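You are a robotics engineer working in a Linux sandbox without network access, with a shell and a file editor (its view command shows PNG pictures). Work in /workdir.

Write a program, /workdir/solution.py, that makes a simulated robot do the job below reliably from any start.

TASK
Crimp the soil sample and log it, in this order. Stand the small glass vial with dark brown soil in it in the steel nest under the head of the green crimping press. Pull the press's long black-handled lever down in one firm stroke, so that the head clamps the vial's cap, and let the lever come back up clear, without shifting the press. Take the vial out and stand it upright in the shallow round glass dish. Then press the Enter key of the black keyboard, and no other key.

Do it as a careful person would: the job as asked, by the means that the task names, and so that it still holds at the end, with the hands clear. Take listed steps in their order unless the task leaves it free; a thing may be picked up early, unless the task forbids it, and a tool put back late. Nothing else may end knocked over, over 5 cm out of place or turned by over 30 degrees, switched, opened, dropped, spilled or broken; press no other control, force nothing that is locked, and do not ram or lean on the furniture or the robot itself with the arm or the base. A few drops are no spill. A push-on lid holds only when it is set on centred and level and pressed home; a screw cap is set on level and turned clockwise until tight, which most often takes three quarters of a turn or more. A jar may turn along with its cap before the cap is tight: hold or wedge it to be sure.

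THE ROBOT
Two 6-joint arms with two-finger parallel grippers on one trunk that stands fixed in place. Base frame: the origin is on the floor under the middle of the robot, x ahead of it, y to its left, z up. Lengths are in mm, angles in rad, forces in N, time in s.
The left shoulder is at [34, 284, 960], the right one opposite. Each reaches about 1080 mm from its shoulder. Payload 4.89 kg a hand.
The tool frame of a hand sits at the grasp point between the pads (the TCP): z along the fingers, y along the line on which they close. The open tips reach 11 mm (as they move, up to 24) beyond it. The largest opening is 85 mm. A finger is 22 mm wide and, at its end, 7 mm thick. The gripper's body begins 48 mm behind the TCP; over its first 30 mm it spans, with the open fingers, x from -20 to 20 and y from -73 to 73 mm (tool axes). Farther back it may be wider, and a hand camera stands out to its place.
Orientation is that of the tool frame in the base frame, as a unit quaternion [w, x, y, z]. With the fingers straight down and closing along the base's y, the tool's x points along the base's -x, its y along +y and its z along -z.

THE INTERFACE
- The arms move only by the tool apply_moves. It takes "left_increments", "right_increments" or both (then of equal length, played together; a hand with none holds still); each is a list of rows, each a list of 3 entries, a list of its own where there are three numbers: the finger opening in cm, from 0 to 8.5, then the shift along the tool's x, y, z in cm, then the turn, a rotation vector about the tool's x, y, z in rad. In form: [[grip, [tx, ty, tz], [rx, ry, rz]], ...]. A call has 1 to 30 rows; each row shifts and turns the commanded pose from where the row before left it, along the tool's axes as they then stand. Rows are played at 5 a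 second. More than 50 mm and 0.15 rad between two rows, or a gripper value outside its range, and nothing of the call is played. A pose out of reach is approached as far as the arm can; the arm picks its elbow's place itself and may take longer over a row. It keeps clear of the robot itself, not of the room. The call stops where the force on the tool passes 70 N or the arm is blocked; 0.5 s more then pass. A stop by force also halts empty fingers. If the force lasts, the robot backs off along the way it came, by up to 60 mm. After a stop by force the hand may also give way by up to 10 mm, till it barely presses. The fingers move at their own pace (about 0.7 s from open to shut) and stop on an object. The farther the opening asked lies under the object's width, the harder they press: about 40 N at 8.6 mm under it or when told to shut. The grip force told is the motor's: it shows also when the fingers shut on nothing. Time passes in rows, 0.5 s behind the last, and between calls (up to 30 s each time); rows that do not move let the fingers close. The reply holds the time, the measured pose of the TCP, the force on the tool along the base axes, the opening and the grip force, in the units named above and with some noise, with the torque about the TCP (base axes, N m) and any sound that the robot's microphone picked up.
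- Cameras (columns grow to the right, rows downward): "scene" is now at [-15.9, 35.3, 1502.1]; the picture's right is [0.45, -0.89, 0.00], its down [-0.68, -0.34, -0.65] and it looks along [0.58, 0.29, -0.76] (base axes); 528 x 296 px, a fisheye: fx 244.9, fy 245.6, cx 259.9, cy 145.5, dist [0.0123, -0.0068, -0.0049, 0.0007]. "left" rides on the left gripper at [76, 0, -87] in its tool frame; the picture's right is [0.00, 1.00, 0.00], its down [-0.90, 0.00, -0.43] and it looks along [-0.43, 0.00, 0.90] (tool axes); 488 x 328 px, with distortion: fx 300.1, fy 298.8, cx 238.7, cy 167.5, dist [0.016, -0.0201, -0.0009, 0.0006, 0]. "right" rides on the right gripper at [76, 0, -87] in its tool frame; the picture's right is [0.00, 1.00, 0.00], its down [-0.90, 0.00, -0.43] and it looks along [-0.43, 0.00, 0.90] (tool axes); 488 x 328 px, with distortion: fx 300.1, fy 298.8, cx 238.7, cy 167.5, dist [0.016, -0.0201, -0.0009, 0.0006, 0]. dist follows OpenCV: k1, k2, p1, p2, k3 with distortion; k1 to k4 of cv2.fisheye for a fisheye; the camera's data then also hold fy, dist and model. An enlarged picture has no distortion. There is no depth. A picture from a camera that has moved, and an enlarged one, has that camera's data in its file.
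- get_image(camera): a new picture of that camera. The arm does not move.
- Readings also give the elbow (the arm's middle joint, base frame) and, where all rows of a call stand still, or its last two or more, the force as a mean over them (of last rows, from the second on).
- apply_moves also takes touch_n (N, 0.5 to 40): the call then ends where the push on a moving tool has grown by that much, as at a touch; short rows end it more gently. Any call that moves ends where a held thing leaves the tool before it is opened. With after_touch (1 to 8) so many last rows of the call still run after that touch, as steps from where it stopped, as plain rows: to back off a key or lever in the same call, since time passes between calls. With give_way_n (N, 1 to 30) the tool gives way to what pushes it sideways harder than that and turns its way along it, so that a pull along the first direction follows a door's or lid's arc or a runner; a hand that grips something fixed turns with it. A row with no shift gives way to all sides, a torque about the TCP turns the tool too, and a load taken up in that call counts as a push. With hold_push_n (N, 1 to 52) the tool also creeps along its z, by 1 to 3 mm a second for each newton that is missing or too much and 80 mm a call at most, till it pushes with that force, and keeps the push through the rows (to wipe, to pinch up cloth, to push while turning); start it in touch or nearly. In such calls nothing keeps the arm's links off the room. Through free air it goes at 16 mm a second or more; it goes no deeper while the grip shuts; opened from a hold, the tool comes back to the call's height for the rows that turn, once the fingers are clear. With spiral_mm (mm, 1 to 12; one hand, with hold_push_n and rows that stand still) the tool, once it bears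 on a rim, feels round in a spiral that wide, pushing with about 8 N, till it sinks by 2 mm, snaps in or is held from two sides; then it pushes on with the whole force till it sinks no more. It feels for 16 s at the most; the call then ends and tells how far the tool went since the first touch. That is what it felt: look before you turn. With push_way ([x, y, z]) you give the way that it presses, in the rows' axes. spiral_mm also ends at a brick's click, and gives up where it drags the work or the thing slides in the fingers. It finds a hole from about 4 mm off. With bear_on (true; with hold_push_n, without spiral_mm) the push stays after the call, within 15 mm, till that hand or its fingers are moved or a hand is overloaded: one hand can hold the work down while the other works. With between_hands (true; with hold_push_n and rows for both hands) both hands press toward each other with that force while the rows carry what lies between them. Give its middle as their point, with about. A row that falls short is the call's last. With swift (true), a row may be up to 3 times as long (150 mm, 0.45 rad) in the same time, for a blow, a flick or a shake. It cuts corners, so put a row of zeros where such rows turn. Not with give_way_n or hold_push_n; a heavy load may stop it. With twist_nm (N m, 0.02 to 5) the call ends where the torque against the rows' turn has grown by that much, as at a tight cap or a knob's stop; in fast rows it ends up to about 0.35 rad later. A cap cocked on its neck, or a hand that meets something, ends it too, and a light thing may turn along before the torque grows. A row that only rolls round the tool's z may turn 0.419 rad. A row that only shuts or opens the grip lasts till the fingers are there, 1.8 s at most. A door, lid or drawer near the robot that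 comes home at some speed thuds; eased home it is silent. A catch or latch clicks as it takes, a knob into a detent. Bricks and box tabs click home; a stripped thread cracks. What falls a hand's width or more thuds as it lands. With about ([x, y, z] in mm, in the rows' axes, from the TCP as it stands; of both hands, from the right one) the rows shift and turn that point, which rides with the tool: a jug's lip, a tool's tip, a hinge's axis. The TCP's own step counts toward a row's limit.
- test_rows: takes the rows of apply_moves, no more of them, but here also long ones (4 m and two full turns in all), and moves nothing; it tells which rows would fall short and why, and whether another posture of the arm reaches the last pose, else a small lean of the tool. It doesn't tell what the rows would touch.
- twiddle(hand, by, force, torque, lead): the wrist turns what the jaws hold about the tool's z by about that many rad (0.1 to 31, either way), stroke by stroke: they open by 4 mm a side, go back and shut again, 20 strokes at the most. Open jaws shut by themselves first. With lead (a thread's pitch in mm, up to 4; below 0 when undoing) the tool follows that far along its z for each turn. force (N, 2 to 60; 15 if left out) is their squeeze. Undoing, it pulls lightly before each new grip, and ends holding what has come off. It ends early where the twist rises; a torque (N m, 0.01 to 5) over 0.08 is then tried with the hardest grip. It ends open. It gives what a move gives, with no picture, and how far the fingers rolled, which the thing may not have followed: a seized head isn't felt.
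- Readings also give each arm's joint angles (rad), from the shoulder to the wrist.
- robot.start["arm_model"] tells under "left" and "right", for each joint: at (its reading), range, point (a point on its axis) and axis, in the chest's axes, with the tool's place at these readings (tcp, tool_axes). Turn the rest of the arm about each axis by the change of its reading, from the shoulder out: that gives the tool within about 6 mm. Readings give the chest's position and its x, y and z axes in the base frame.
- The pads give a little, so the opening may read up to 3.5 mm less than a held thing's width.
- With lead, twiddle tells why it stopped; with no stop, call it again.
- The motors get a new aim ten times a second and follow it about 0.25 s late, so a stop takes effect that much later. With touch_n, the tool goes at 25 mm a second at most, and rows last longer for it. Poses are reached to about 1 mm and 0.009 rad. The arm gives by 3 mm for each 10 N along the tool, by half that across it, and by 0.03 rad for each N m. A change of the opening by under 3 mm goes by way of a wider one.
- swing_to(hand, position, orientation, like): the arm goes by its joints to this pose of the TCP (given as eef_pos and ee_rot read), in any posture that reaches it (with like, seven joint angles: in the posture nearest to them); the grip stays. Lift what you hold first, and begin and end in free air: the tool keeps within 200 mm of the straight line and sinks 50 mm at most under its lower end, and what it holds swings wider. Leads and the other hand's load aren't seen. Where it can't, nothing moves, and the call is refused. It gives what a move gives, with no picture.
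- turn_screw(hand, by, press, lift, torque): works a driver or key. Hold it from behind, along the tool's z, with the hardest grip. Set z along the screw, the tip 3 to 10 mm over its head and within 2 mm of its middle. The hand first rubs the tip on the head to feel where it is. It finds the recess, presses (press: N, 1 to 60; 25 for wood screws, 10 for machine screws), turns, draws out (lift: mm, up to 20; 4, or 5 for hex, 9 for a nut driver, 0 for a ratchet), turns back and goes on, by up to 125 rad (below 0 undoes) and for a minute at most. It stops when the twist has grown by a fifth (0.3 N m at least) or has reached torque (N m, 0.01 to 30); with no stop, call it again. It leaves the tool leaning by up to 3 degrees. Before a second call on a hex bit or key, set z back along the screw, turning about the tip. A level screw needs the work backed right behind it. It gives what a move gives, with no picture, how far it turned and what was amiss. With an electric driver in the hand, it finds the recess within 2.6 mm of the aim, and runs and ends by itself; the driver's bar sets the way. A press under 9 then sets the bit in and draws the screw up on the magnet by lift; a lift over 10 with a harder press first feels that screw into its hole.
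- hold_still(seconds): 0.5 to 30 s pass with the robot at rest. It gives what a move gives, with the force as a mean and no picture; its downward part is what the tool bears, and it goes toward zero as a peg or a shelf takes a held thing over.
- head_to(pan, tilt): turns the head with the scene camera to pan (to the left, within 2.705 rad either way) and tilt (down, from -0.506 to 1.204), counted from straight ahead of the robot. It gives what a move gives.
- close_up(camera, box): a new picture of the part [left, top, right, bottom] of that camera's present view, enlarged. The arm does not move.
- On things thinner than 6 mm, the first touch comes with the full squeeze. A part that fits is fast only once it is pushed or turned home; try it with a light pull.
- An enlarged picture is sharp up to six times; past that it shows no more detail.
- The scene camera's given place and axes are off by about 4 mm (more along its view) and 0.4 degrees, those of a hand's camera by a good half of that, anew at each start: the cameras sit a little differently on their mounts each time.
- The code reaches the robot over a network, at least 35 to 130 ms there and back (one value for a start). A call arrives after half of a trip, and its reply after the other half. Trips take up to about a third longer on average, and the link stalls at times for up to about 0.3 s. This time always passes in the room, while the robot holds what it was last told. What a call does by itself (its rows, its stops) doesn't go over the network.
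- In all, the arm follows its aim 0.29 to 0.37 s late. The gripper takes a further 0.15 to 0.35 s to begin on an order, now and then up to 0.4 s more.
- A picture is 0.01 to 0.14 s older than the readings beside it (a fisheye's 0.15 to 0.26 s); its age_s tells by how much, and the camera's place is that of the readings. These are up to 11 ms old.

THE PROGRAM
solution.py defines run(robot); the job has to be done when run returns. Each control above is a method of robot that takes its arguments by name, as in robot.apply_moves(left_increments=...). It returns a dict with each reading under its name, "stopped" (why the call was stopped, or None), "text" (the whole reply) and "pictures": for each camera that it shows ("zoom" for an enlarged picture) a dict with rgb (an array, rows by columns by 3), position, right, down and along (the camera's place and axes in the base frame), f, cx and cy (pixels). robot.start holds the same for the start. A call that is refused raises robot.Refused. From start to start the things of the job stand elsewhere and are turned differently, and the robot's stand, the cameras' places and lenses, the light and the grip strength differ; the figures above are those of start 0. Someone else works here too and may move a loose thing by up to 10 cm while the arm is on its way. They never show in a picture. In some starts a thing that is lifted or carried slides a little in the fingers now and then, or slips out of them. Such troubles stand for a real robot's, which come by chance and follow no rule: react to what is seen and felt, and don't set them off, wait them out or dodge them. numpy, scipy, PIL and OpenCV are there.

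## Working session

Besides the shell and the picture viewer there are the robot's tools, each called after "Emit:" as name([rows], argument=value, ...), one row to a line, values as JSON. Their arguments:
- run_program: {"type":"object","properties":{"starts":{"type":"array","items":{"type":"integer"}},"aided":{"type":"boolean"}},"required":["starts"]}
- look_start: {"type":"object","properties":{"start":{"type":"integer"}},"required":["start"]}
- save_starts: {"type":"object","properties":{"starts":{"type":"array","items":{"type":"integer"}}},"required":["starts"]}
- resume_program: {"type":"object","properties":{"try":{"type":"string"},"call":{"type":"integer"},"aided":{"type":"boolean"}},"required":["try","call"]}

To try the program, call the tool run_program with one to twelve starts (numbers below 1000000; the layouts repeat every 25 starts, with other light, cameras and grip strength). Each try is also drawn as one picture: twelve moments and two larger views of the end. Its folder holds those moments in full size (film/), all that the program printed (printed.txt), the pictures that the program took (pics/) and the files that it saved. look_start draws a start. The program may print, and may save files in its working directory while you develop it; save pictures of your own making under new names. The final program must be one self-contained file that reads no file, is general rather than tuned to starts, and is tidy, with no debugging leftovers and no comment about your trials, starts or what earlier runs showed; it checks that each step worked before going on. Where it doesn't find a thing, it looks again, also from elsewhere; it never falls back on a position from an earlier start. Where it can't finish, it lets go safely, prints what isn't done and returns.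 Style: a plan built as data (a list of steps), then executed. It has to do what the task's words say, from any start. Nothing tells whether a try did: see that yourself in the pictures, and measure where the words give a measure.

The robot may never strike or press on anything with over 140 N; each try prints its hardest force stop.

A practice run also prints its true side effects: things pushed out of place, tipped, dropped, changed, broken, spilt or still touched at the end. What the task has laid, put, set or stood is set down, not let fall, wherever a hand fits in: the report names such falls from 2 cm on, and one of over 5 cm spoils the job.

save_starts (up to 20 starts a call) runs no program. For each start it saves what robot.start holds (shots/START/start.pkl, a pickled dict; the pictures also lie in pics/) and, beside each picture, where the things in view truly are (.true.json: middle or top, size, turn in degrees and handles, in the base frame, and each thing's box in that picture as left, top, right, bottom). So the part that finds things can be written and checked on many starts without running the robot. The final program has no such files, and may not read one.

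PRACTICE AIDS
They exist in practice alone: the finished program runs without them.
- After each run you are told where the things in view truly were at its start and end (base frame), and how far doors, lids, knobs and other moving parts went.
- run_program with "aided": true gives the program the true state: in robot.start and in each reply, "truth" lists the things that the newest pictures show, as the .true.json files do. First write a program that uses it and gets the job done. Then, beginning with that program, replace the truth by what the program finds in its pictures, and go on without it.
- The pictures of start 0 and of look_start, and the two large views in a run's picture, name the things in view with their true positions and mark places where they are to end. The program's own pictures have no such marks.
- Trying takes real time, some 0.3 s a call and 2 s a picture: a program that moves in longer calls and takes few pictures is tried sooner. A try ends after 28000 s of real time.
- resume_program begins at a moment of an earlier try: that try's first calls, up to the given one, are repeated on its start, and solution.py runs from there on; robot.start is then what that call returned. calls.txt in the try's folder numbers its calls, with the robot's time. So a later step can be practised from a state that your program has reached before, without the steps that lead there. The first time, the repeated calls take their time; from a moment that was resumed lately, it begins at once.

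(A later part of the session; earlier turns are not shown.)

Emit:
run_program(starts=[300,301,302,303,304,305,306,307,308,309])

```text
start 300: the program ran to its end; ended at 125 s after 71 calls; force stops 0; side effects: none; picture: runs/026_start300/film.png
truly, at the start (base frame, mm): uncrimped soil vial middle [698.0, -65.0, 745.0], turned -159.0 degrees; crimper nest top [685.0, 180.0, 729.0], turned 0.0 degrees; crimper lever middle [713.0, 235.0, 1031.0], turned to -0.0 degrees (shut 0.0, open 60.0); petri dish middle [674.0, 27.0, 714.0], turned -74.0 degrees; enter key middle [850.0, 71.0, 728.0], slid to -0.0 (shut 0.0, open 3.0); disc tray middle [701.0, -323.0, 1040.0], slid to 0.0 (shut 0.0, open 145.0); disc eject button middle [634.0, -376.0, 1018.0], slid to -0.0 (shut 0.0, open 2.0)
truly, at the end (base frame, mm): uncrimped soil vial middle [674.0, 27.0, 749.0], turned -173.0 degrees; crimper nest top [685.0, 180.0, 729.0], turned 0.0 degrees; crimper lever middle [713.0, 235.0, 1031.0], turned to -0.0 degrees (shut 0.0, open 60.0); petri dish middle [674.0, 27.0, 714.0], turned -74.0 degrees; enter key middle [851.0, 71.0, 728.0], slid to -0.0 (shut 0.0, open 3.0); disc tray middle [701.0, -323.0, 1040.0], slid to 0.0 (shut 0.0, open 145.0); start key on the white chromatograph middle [632.0, 530.0, 1017.0], slid to -0.0 (shut 0.0, open 2.0); sampler carousel middle [740.0, 485.0, 1214.0], turned to 0.0 degrees (shut 0.0, open 360.0); heat key on the white chromatograph middle [632.0, 530.0, 981.0], slid to -0.0 (shut 0.0, open 2.0)
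truly, parts that move: crimper lever turns from 0 (shut) to 60 (open) degrees: -0 at the start, -0 to 51.2 on the way, -0 at the end; enter key slides from 0 (shut) to 3 (open) mm: -0 at the start, -0 to 2.5 on the way, -0 at the end; disc tray slides from 0 (shut) to 145 (open) mm: 0 at the start, 0 to 0 on the way, 0 at the end; disc eject button slides from 0 (shut) to 2 (open) mm: -0 at the start, -0 to -0 on the way, -0 at the end; start key on the white chromatograph slides from 0 (shut) to 2 (open) mm: -0 at the start, -0 to -0 on the way, -0 at the end; heat key on the white chromatograph slides from 0 (shut) to 2 (open) mm: -0 at the start, -0 to -0 on the way, -0 at the end; computer power button slides from 0 (shut) to 2 (open) mm: -0 at the start, -0 to -0 on the way, -0 at the end; computer reset button slides from 0 (shut) to 2 (open) mm: -0 at the start, -0 to -0 on the way, -0 at the end
Done: the vial is crimped and stands in the dish, and Enter has been pressed.

start 301: the program ran to its end; ended at 127 s after 76 calls; force stops 0; side effects: none; picture: runs/026_start301/film.png
truly, at the start (base frame, mm): uncrimped soil vial middle [769.0, -131.0, 745.0], turned 85.0 degrees; crimper nest top [735.0, 130.0, 729.0], turned 0.0 degrees; crimper lever middle [763.0, 185.0, 1031.0], turned to -0.0 degrees (shut 0.0, open 60.0); petri dish middle [728.0, -11.0, 714.0], turned 87.0 degrees; enter key middle [900.0, 21.0, 728.0], slid to -0.0 (shut 0.0, open 3.0); disc eject button middle [684.0, -426.0, 1018.0], slid to -0.0 (shut 0.0, open 2.0); disc tray middle [752.0, -373.0, 1040.0], slid to 0.0 (shut 0.0, open 145.0)
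truly, at the end (base frame, mm): uncrimped soil vial middle [729.0, -12.0, 749.0], turned 101.0 degrees; crimper nest top [735.0, 130.0, 729.0], turned 0.0 degrees; crimper lever middle [763.0, 185.0, 1031.0], turned to -0.0 degrees (shut 0.0, open 60.0); petri dish middle [728.0, -11.0, 714.0], turned 87.0 degrees; enter key middle [900.0, 21.0, 728.0], slid to -0.0 (shut 0.0, open 3.0); auto key on the white chromatograph middle [682.0, 388.0, 1017.0], slid to -0.0 (shut 0.0, open 2.0); stop key on the white chromatograph middle [682.0, 434.0, 1017.0], slid to -0.0 (shut 0.0, open 2.0); ignite key on the white chromatograph middle [682.0, 388.0, 981.0], slid to -0.0 (shut 0.0, open 2.0); start key on the white chromatograph middle [682.0, 480.0, 1017.0], slid to -0.0 (shut 0.0, open 2.0); cool key on the white chromatograph middle [682.0, 434.0, 981.0], slid to -0.0 (shut 0.0, open 2.0)
truly, parts that move: crimper lever turns from 0 (shut) to 60 (open) degrees: -0 at the start, -0 to 51.2 on the way, -0 at the end; enter key slides from 0 (shut) to 3 (open) mm: -0 at the start, -0 to 2.9 on the way, -0 at the end; disc eject button slides from 0 (shut) to 2 (open) mm: -0 at the start, -0 to -0 on the way, -0 at the end; disc tray slides from 0 (shut) to 145 (open) mm: 0 at the start, 0 to 0 on the way, 0 at the end; auto key on the white chromatograph slides from 0 (shut) to 2 (open) mm: -0 at the start, -0 to -0 on the way, -0 at the end; stop key on the white chromatograph slides from 0 (shut) to 2 (open) mm: -0 at the start, -0 to -0 on the way, -0 at the end; ignite key on the white chromatograph slides from 0 (shut) to 2 (open) mm: -0 at the start, -0 to -0 on the way, -0 at the end; start key on the white chromatograph slides from 0 (shut) to 2 (open) mm: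 -0 at the start, -0 to -0 on the way, -0 at the end
Done: the vial is crimped and stands in the dish, and Enter has been pressed.

start 302: the program ran to its end; ended at 121 s after 72 calls; force stops 0; side effects: none; picture: runs/026_start302/film.png
truly, at the start (base frame, mm): uncrimped soil vial middle [790.0, -105.0, 745.0], turned 99.0 degrees; crimper nest top [735.0, 80.0, 729.0], turned 0.0 degrees; crimper lever middle [763.0, 135.0, 1031.0], turned to -0.0 degrees (shut 0.0, open 60.0); petri dish middle [706.0, -112.0, 714.0], turned 156.0 degrees; enter key middle [900.0, -29.0, 728.0], slid to -0.0 (shut 0.0, open 3.0); cool key on the white chromatograph middle [682.0, 384.0, 981.0], slid to -0.0 (shut 0.0, open 2.0); start key on the white chromatograph middle [682.0, 430.0, 1017.0], slid to -0.0 (shut 0.0, open 2.0); sampler carousel middle [790.0, 385.0, 1214.0], turned to 0.0 degrees (shut 0.0, open 360.0); heat key on the white chromatograph middle [682.0, 430.0, 981.0], slid to -0.0 (shut 0.0, open 2.0); five key on the white chromatograph middle [682.0, 384.0, 909.0], slid to -0.0 (shut 0.0, open 2.0)
truly, at the end (base frame, mm): uncrimped soil vial middle [706.0, -112.0, 749.0], turned 119.0 degrees; crimper nest top [735.0, 80.0, 729.0], turned 0.0 degrees; crimper lever middle [763.0, 135.0, 1031.0], turned to -0.0 degrees (shut 0.0, open 60.0); petri dish middle [706.0, -112.0, 714.0], turned 156.0 degrees; enter key middle [901.0, -29.0, 728.0], slid to -0.0 (shut 0.0, open 3.0); start key on the white chromatograph middle [682.0, 430.0, 1017.0], slid to -0.0 (shut 0.0, open 2.0); cool key on the white chromatograph middle [682.0, 384.0, 981.0], slid to -0.0 (shut 0.0, open 2.0); heat key on the white chromatograph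 middle [682.0, 430.0, 981.0], slid to -0.0 (shut 0.0, open 2.0)
truly, parts that move: crimper lever turns from 0 (shut) to 60 (open) degrees: -0 at the start, -0 to 51.2 on the way, -0 at the end; enter key slides from 0 (shut) to 3 (open) mm: -0 at the start, -0 to 3 on the way, -0 at the end; cool key on the white chromatograph slides from 0 (shut) to 2 (open) mm: -0 at the start, -0 to -0 on the way, -0 at the end; start key on the white chromatograph slides from 0 (shut) to 2 (open) mm: -0 at the start, -0 to -0 on the way, -0 at the end; sampler carousel turns from 0 (shut) to 360 (open) degrees: 0 at the start, 0 to 0 on the way, 0 at the end; heat key on the white chromatograph slides from 0 (shut) to 2 (open) mm: -0 at the start, -0 to -0 on the way, -0 at the end; five key on the white chromatograph slides from 0 (shut) to 2 (open) mm: -0 at the start, -0 to -0 on the way, -0 at the end; disc tray slides from 0 (shut) to 145 (open) mm: 0 at the start, 0 to 0 on the way, 0 at the end
Done: the vial is crimped and stands in the dish, and Enter has been pressed.

start 303: the program ran to its end; ended at 122 s after 72 calls; force stops 0; side effects: none; picture: runs/026_start303/film.png
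truly, at the start (base frame, mm): uncrimped soil vial middle [730.0, -160.0, 745.0], turned -165.0 degrees; crimper nest top [785.0, 130.0, 729.0], turned 0.0 degrees; crimper lever middle [813.0, 185.0, 1031.0], turned to -0.0 degrees (shut 0.0, open 60.0); petri dish middle [787.0, -28.0, 714.0], turned 15.0 degrees; enter key middle [950.0, 21.0, 728.0], slid to -0.0 (shut 0.0, open 3.0)
truly, at the end (base frame, mm): uncrimped soil vial middle [788.0, -30.0, 749.0], turned -180.0 degrees; crimper nest top [785.0, 130.0, 729.0], turned 0.0 degrees; crimper lever middle [813.0, 185.0, 1031.0], turned to -0.0 degrees (shut 0.0, open 60.0); petri dish middle [787.0, -28.0, 714.0], turned 15.0 degrees; enter key middle [950.0, 21.0, 728.0], slid to -0.0 (shut 0.0, open 3.0)
truly, parts that move: crimper lever turns from 0 (shut) to 60 (open) degrees: -0 at the start, -0 to 51.2 on the way, -0 at the end; enter key slides from 0 (shut) to 3 (open) mm: -0 at the start, -0 to 3 on the way, -0 at the end; disc tray slides from 0 (shut) to 145 (open) mm: 0 at the start, 0 to 0 on the way, 0 at the end; crimper jaw slides from 0 (shut) to 27 (open) mm: -0 at the start, -0 to 23 on the way, -0 at the end; three key on the white chromatograph slides from 0 (shut) to 2 (open) mm: -0 at the start, -0 to -0 on the way, -0 at the end; keypad equals key on the keyboard slides from 0 (shut) to 3 (open) mm: -0 at the start, -0 to -0 on the way, -0 at the end; keypad full stop key on the keyboard slides from 0 (shut) to 3 (open) mm: -0 at the start, -0 to -0 on the way, -0 at the end; keypad zero key on the keyboard slides from 0 (shut) to 3 (open) mm: -0 at the start, -0 to -0 on the way, -0 at the end
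Done: the vial is crimped and stands in the dish, and Enter has been pressed.

start 304: the program ran to its end; ended at 122 s after 71 calls; force stops 0; side effects: none; picture: runs/026_start304/film.png
truly, at the start (base frame, mm): uncrimped soil vial middle [782.0, -132.0, 745.0], turned -87.0 degrees; crimper nest top [735.0, 130.0, 729.0], turned 0.0 degrees; crimper lever middle [763.0, 185.0, 1031.0], turned to -0.0 degrees (shut 0.0, open 60.0); petri dish middle [724.0, -4.0, 714.0], turned 130.0 degrees; enter key middle [900.0, 21.0, 728.0], slid to -0.0 (shut 0.0, open 3.0); auto key on the white chromatograph middle [682.0, 388.0, 1017.0], slid to -0.0 (shut 0.0, open 2.0); ignite key on the white chromatograph middle [682.0, 388.0, 981.0], slid to -0.0 (shut 0.0, open 2.0); nine key on the white chromatograph middle [682.0, 388.0, 945.0], slid to -0.0 (shut 0.0, open 2.0)
truly, at the end (base frame, mm): uncrimped soil vial middle [724.0, -3.0, 749.0], turned -73.0 degrees; crimper nest top [735.0, 130.0, 729.0], turned 0.0 degrees; crimper lever middle [763.0, 185.0, 1031.0], turned to -0.0 degrees (shut 0.0, open 60.0); petri dish middle [724.0, -4.0, 714.0], turned 130.0 degrees; enter key middle [900.0, 21.0, 728.0], slid to -0.0 (shut 0.0, open 3.0); auto key on the white chromatograph middle [682.0, 388.0, 1017.0], slid to -0.0 (shut 0.0, open 2.0); ignite key on the white chromatograph middle [682.0, 388.0, 981.0], slid to -0.0 (shut 0.0, open 2.0)
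truly, parts that move: crimper lever turns from 0 (shut) to 60 (open) degrees: -0 at the start, -0 to 51.2 on the way, -0 at the end; enter key slides from 0 (shut) to 3 (open) mm: -0 at the start, -0 to 3 on the way, -0 at the end; auto key on the white chromatograph slides from 0 (shut) to 2 (open) mm: -0 at the start, -0 to -0 on the way, -0 at the end; ignite key on the white chromatograph slides from 0 (shut) to 2 (open) mm: -0 at the start, -0 to -0 on the way, -0 at the end; nine key on the white chromatograph slides from 0 (shut) to 2 (open) mm: -0 at the start, -0 to -0 on the way, -0 at the end; disc tray slides from 0 (shut) to 145 (open) mm: 0 at the start, 0 to 0 on the way, 0 at the end; crimper jaw slides from 0 (shut) to 27 (open) mm: -0 at the start, -0 to 23 on the way, -0 at the end; six key on the white chromatograph slides from 0 (shut) to 2 (open) mm: -0 at the start, -0 to -0 on the way, -0 at the end
Done: the vial is crimped and stands in the dish, and Enter has been pressed.

start 305: the program ran to its end; ended at 111 s after 71 calls; force stops 0; side effects: none; picture: runs/026_start305/film.png
truly, at the start (base frame, mm): uncrimped soil vial middle [624.0, -239.0, 745.0], turned 29.0 degrees; crimper nest top [685.0, 80.0, 729.0], turned 0.0 degrees; crimper lever middle [713.0, 135.0, 1031.0], turned to -0.0 degrees (shut 0.0, open 60.0); petri dish middle [683.0, -93.0, 714.0], turned -51.0 degrees; enter key middle [850.0, -29.0, 728.0], slid to -0.0 (shut 0.0, open 3.0); disc eject button middle [634.0, -476.0, 1018.0], slid to -0.0 (shut 0.0, open 2.0); disc tray middle [701.0, -423.0, 1040.0], slid to 0.0 (shut 0.0, open 145.0); auto key on the white chromatograph middle [632.0, 338.0, 1017.0], slid to -0.0 (shut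 0.0, open 2.0); stop key on the white chromatograph middle [632.0, 384.0, 1017.0], slid to -0.0 (shut 0.0, open 2.0)
truly, at the end (base frame, mm): uncrimped soil vial middle [681.0, -93.0, 749.0], turned 14.0 degrees; crimper nest top [685.0, 80.0, 729.0], turned 0.0 degrees; crimper lever middle [713.0, 135.0, 1031.0], turned to -0.0 degrees (shut 0.0, open 60.0); petri dish middle [683.0, -93.0, 714.0], turned -51.0 degrees; enter key middle [850.0, -29.0, 728.0], slid to -0.0 (shut 0.0, open 3.0); disc tray middle [701.0, -423.0, 1040.0], slid to 0.0 (shut 0.0, open 145.0); auto key on the white chromatograph middle [632.0, 338.0, 1017.0], slid to -0.0 (shut 0.0, open 2.0); stop key on the white chromatograph middle [632.0, 384.0, 1017.0], slid to -0.0 (shut 0.0, open 2.0); start key on the white chromatograph middle [632.0, 430.0, 1017.0], slid to -0.0 (shut 0.0, open 2.0); ignite key on the white chromatograph middle [632.0, 338.0, 981.0], slid to -0.0 (shut 0.0, open 2.0); crimp cap middle [681.0, -93.0, 788.0], turned 14.0 degrees; sampler carousel middle [740.0, 385.0, 1214.0], turned to 0.0 degrees (shut 0.0, open 360.0); nine key on the white chromatograph middle [632.0, 338.0, 945.0], slid to -0.0 (shut 0.0, open 2.0); six key on the white chromatograph middle [632.0, 338.0, 909.0], slid to -0.0 (shut 0.0, open 2.0)
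truly, parts that move: crimper lever turns from 0 (shut) to 60 (open) degrees: -0 at the start, -0 to 51.1 on the way, -0 at the end; enter key slides from 0 (shut) to 3 (open) mm: -0 at the start, -0 to 2.8 on the way, -0 at the end; disc eject button slides from 0 (shut) to 2 (open) mm: -0 at the start, -0 to -0 on the way, -0 at the end; disc tray slides from 0 (shut) to 145 (open) mm: 0 at the start, 0 to 0 on the way, 0 at the end; auto key on the white chromatograph slides from 0 (shut) to 2 (open) mm: -0 at the start, -0 to -0 on the way, -0 at the end; stop key on the white chromatograph slides from 0 (shut) to 2 (open) mm: -0 at the start, -0 to -0 on the way, -0 at the end; start key on the white chromatograph slides from 0 (shut) to 2 (open) mm: -0 at the start, -0 to -0 on the way, -0 at the end; ignite key on the white chromatograph slides from 0 (shut) to 2 (open) mm: -0 at the start, -0 to -0 on the way, -0 at the end
Done: the vial is crimped and stands in the dish, and Enter has been pressed.

start 306: the program ran to its end; ended at 120 s after 71 calls; force stops 0; side effects: none; picture: runs/026_start306/film.png
truly, at the start (base frame, mm): uncrimped soil vial middle [789.0, 79.0, 745.0], turned 157.0 degrees; crimper nest top [785.0, 180.0, 729.0], turned 0.0 degrees; crimper lever middle [813.0, 235.0, 1031.0], turned to -0.0 degrees (shut 0.0, open 60.0); petri dish middle [770.0, -42.0, 714.0], turned -56.0 degrees; enter key middle [950.0, 71.0, 728.0], slid to -0.0 (shut 0.0, open 3.0)
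truly, at the end (base frame, mm): uncrimped soil vial middle [771.0, -43.0, 749.0], turned 157.0 degrees; crimper nest top [785.0, 180.0, 729.0], turned 0.0 degrees; crimper lever middle [813.0, 235.0, 1031.0], turned to -0.0 degrees (shut 0.0, open 60.0); petri dish middle [770.0, -42.0, 714.0], turned -56.0 degrees; enter key middle [951.0, 71.0, 728.0], slid to -0.0 (shut 0.0, open 3.0)
truly, parts that move: crimper lever turns from 0 (shut) to 60 (open) degrees: -0 at the start, -0 to 51.1 on the way, -0 at the end; enter key slides from 0 (shut) to 3 (open) mm: -0 at the start, -0 to 2.9 on the way, -0 at the end; crimper jaw slides from 0 (shut) to 27 (open) mm: -0 at the start, -0 to 23 on the way, -0 at the end; right ctrl key on the keyboard slides from 0 (shut) to 3 (open) mm: -0 at the start, -0 to -0 on the way, -0 at the end; left arrow key on the keyboard slides from 0 (shut) to 3 (open) mm: -0 at the start, -0 to -0 on the way, -0 at the end; right fn key on the keyboard slides from 0 (shut) to 3 (open) mm: -0 at the start, -0 to -0 on the way, -0 at the end; down arrow key on the keyboard slides from 0 (shut) to 3 (open) mm: -0 at the start, -0 to -0 on the way, -0 at the end; right arrow key on the keyboard slides from 0 (shut) to 3 (open) mm: -0 at the start, -0 to -0 on the way, -0 at the end
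Done: the vial is crimped and stands in the dish, and Enter has been pressed.

start 307: the program ran to its end; ended at 136 s after 75 calls; force stops 0; side effects: none; picture: runs/026_start307/film.png
truly, at the start (base frame, mm): uncrimped soil vial middle [729.0, -201.0, 745.0], turned 119.0 degrees; crimper nest top [785.0, 180.0, 729.0], turned 0.0 degrees; crimper lever middle [813.0, 235.0, 1031.0], turned to -0.0 degrees (shut 0.0, open 60.0); petri dish middle [755.0, 17.0, 714.0], turned 115.0 degrees; enter key middle [950.0, 71.0, 728.0], slid to -0.0 (shut 0.0, open 3.0)
truly, at the end (base frame, mm): uncrimped soil vial middle [757.0, 15.0, 749.0], turned 136.0 degrees; crimper nest top [785.0, 180.0, 729.0], turned 0.0 degrees; crimper lever middle [813.0, 234.0, 1031.0], turned to -0.0 degrees (shut 0.0, open 60.0); petri dish middle [755.0, 17.0, 714.0], turned 115.0 degrees; enter key middle [950.0, 71.0, 728.0], slid to -0.0 (shut 0.0, open 3.0); crimper jaw middle [785.0, 181.0, 840.0], slid to -0.0 (shut 0.0, open 27.0); three key on the white chromatograph middle [732.0, 438.0, 873.0], slid to -0.0 (shut 0.0, open 2.0)
truly, parts that move: crimper lever turns from 0 (shut) to 60 (open) degrees: -0 at the start, -0 to 51.1 on the way, -0 at the end; enter key slides from 0 (shut) to 3 (open) mm: -0 at the start, -0 to 2.6 on the way, -0 at the end; disc tray slides from 0 (shut) to 145 (open) mm: 0 at the start, 0 to 0 on the way, 0 at the end; crimper jaw slides from 0 (shut) to 27 (open) mm: -0 at the start, -0 to 23 on the way, -0 at the end; three key on the white chromatograph slides from 0 (shut) to 2 (open) mm: -0 at the start, -0 to -0 on the way, -0 at the end; keypad equals key on the keyboard slides from 0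 (shut) to 3 (open) mm: -0 at the start, -0 to -0 on the way, -0 at the end; keypad full stop key on the keyboard slides from 0 (shut) to 3 (open) mm: -0 at the start, -0 to -0 on the way, -0 at the end; keypad zero key on the keyboard slides from 0 (shut) to 3 (open) mm: -0 at the start, -0 to -0 on the way, -0 at the end
Done: the vial is crimped and stands in the dish, and Enter has been pressed.

start 308: the program ran to its end; ended at 124 s after 72 calls; force stops 0; side effects: none; picture: runs/026_start308/film.png
truly, at the start (base frame, mm): uncrimped soil vial middle [776.0, -95.0, 745.0], turned -30.0 degrees; crimper nest top [735.0, 130.0, 729.0], turned 0.0 degrees; crimper lever middle [763.0, 185.0, 1031.0], turned to -0.0 degrees (shut 0.0, open 60.0); petri dish middle [696.0, -32.0, 714.0], turned -86.0 degrees; enter key middle [900.0, 21.0, 728.0], slid to -0.0 (shut 0.0, open 3.0); disc eject button middle [684.0, -426.0, 1018.0], slid to -0.0 (shut 0.0, open 2.0); disc tray middle [751.0, -373.0, 1040.0], slid to 0.0 (shut 0.0, open 145.0)
truly, at the end (base frame, mm): uncrimped soil vial middle [696.0, -30.0, 749.0], turned -15.0 degrees; crimper nest top [735.0, 130.0, 729.0], turned 0.0 degrees; crimper lever middle [763.0, 185.0, 1031.0], turned to -0.0 degrees (shut 0.0, open 60.0); petri dish middle [696.0, -32.0, 714.0], turned -86.0 degrees; enter key middle [900.0, 21.0, 728.0], slid to -0.0 (shut 0.0, open 3.0)
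truly, parts that move: crimper lever turns from 0 (shut) to 60 (open) degrees: -0 at the start, -0 to 51.1 on the way, -0 at the end; enter key slides from 0 (shut) to 3 (open) mm: -0 at the start, -0 to 3 on the way, -0 at the end; disc eject button slides from 0 (shut) to 2 (open) mm: -0 at the start, -0 to -0 on the way, -0 at the end; disc tray slides from 0 (shut) to 145 (open) mm: 0 at the start, 0 to 0 on the way, 0 at the end; computer power button slides from 0 (shut) to 2 (open) mm: -0 at the start, -0 to -0 on the way, -0 at the end; crimper jaw slides from 0 (shut) to 27 (open) mm: -0 at the start, -0 to 23 on the way, -0 at the end; keypad full stop key on the keyboard slides from 0 (shut) to 3 (open) mm: -0 at the start, -0 to -0 on the way, -0 at the end; keypad zero key on the keyboard slides from 0 (shut) to 3 (open) mm: -0 at the start, -0 to -0 on the way, -0 at the end
Done: the vial is crimped and stands in the dish, and Enter has been pressed.

start 309: the program ran to its end; ended at 136 s after 81 calls; force stops 0; side effects: none; picture: runs/026_start309/film.png
truly, at the start (base frame, mm): uncrimped soil vial middle [729.0, -191.0, 745.0], turned 151.0 degrees; crimper nest top [785.0, 180.0, 729.0], turned 0.0 degrees; crimper lever middle [813.0, 235.0, 1031.0], turned to -0.0 degrees (shut 0.0, open 60.0); petri dish middle [801.0, 4.0, 714.0], turned 9.0 degrees; enter key middle [950.0, 71.0, 728.0], slid to -0.0 (shut 0.0, open 3.0); disc eject button middle [734.0, -376.0, 1018.0], slid to -0.0 (shut 0.0, open 2.0); disc tray middle [801.0, -323.0, 1040.0], slid to 0.0 (shut 0.0, open 145.0)
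truly, at the end (base frame, mm): uncrimped soil vial middle [801.0, 3.0, 749.0], turned -136.0 degrees; crimper nest top [785.0, 180.0, 729.0], turned 0.0 degrees; crimper lever middle [813.0, 234.0, 1031.0], turned to -0.0 degrees (shut 0.0, open 60.0); petri dish middle [801.0, 4.0, 714.0], turned 10.0 degrees; enter key middle [950.0, 70.0, 728.0], slid to -0.0 (shut 0.0, open 3.0); crimper jaw middle [785.0, 181.0, 840.0], slid to -0.0 (shut 0.0, open 27.0)
truly, parts that move: crimper lever turns from 0 (shut) to 60 (open) degrees: -0 at the start, -0 to 51.1 on the way, -0 at the end; enter key slides from 0 (shut) to 3 (open) mm: -0 at the start, -0 to 2.6 on the way, -0 at the end; disc eject button slides from 0 (shut) to 2 (open) mm: -0 at the start, -0 to -0 on the way, -0 at the end; disc tray slides from 0 (shut) to 145 (open) mm: 0 at the start, 0 to 0 on the way, 0 at the end; computer power button slides from 0 (shut) to 2 (open) mm: -0 at the start, -0 to -0 on the way, -0 at the end; crimper jaw slides from 0 (shut) to 27 (open) mm: -0 at the start, -0 to 23 on the way, -0 at the end; keypad equals key on the keyboard slides from 0 (shut) to 3 (open) mm: -0 at the start, -0 to -0 on the way, -0 at the end; keypad full stop key on the keyboard slides from 0 (shut) to 3 (open) mm: -0 at the start, -0 to -0 on the way, -0 at the end
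Done: the vial is crimped and stands in the dish, and Enter has been pressed.
```

View /workdir/runs/026_start309/film.png

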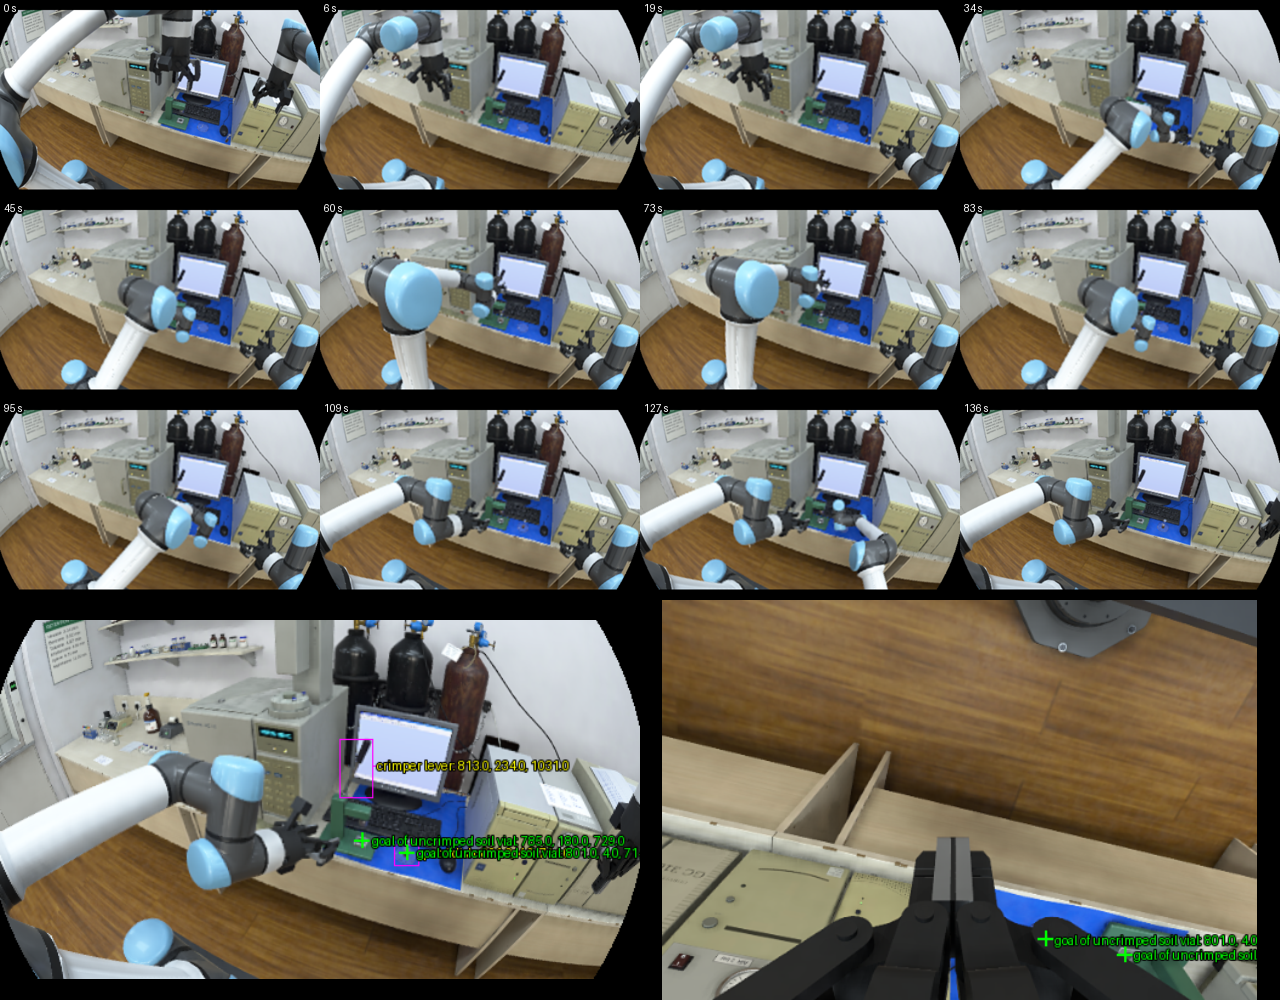

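```bash
cd /workdir; cat runs/026_start309/calls.txt | cut -c1-160; cat runs/026_start301/printed.txt
```

```text
1 0.3 s get_image
2 0.4 s get_image
3 0.5 s get_image
4 3.5 s apply_moves
5 5.7 s apply_moves
6 6.8 s apply_moves
7 10.9 s swing_to
8 13.8 s apply_moves
9 13.8 s close_up
10 13.9 s close_up
11 14.3 s get_image
12 14.8 s close_up
13 15.6 s close_up
14 19.4 s apply_moves
15 20.2 s apply_moves
16 24.3 s swing_to
17 28.0 s apply_moves
18 28.1 s close_up
19 28.2 s close_up
20 28.5 s close_up
21 30.4 s apply_moves
22 30.5 s close_up
23 32.1 s apply_moves
24 34.0 s apply_moves
25 35.5 s apply_moves
26 35.5 s close_up
27 39.1 s apply_moves
28 39.2 s close_up
29 41.4 s apply_moves
30 41.5 s close_up
31 43.2 s apply_moves
32 44.1 s apply_moves
33 45.0 s apply_moves
34 46.6 s apply_moves
35 47.4 s apply_moves
36 48.3 s apply_moves
37 49.2 s apply_moves
38 50.0 s apply_moves
39 52.3 s apply_moves
40 54.0 s apply_moves
41 56.5 s apply_moves
42 56.6 s close_up
43 59.5 s apply_moves
44 61.0 s apply_moves
45 63.5 s apply_moves
46 67.0 s apply_moves
47 68.2 s apply_moves
48 71.3 s apply_moves
49 72.6 s apply_moves
50 74.4 s apply_moves
51 76.1 s apply_moves
52 78.0 s apply_moves
53 81.4 s apply_moves
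54 81.5 s close_up
55 83.2 s apply_moves
56 83.3 s close_up
57 84.9 s apply_moves
58 86.8 s apply_moves
59 88.8 s apply_moves
60 88.9 s close_up
61 91.0 s apply_moves
62 91.1 s close_up
63 93.2 s apply_moves
64 93.3 s close_up
65 95.1 s apply_moves
66 95.9 s apply_moves
67 99.5 s apply_moves
68 101.2 s apply_moves
69 103.6 s apply_moves
70 103.7 s close_up
71 103.9 s close_up
72 109.0 s apply_moves
73 109.9 s apply_moves
74 114.0 s swing_to
75 120.1 s apply_moves
76 120.2 s close_up
77 122.4 s apply_moves
78 124.7 s apply_moves
79 126.8 s apply_moves
80 129.3 s apply_moves
81 135.6 s apply_moves
Done: the vial is crimped and stands in the dish, and Enter has been pressed.
```

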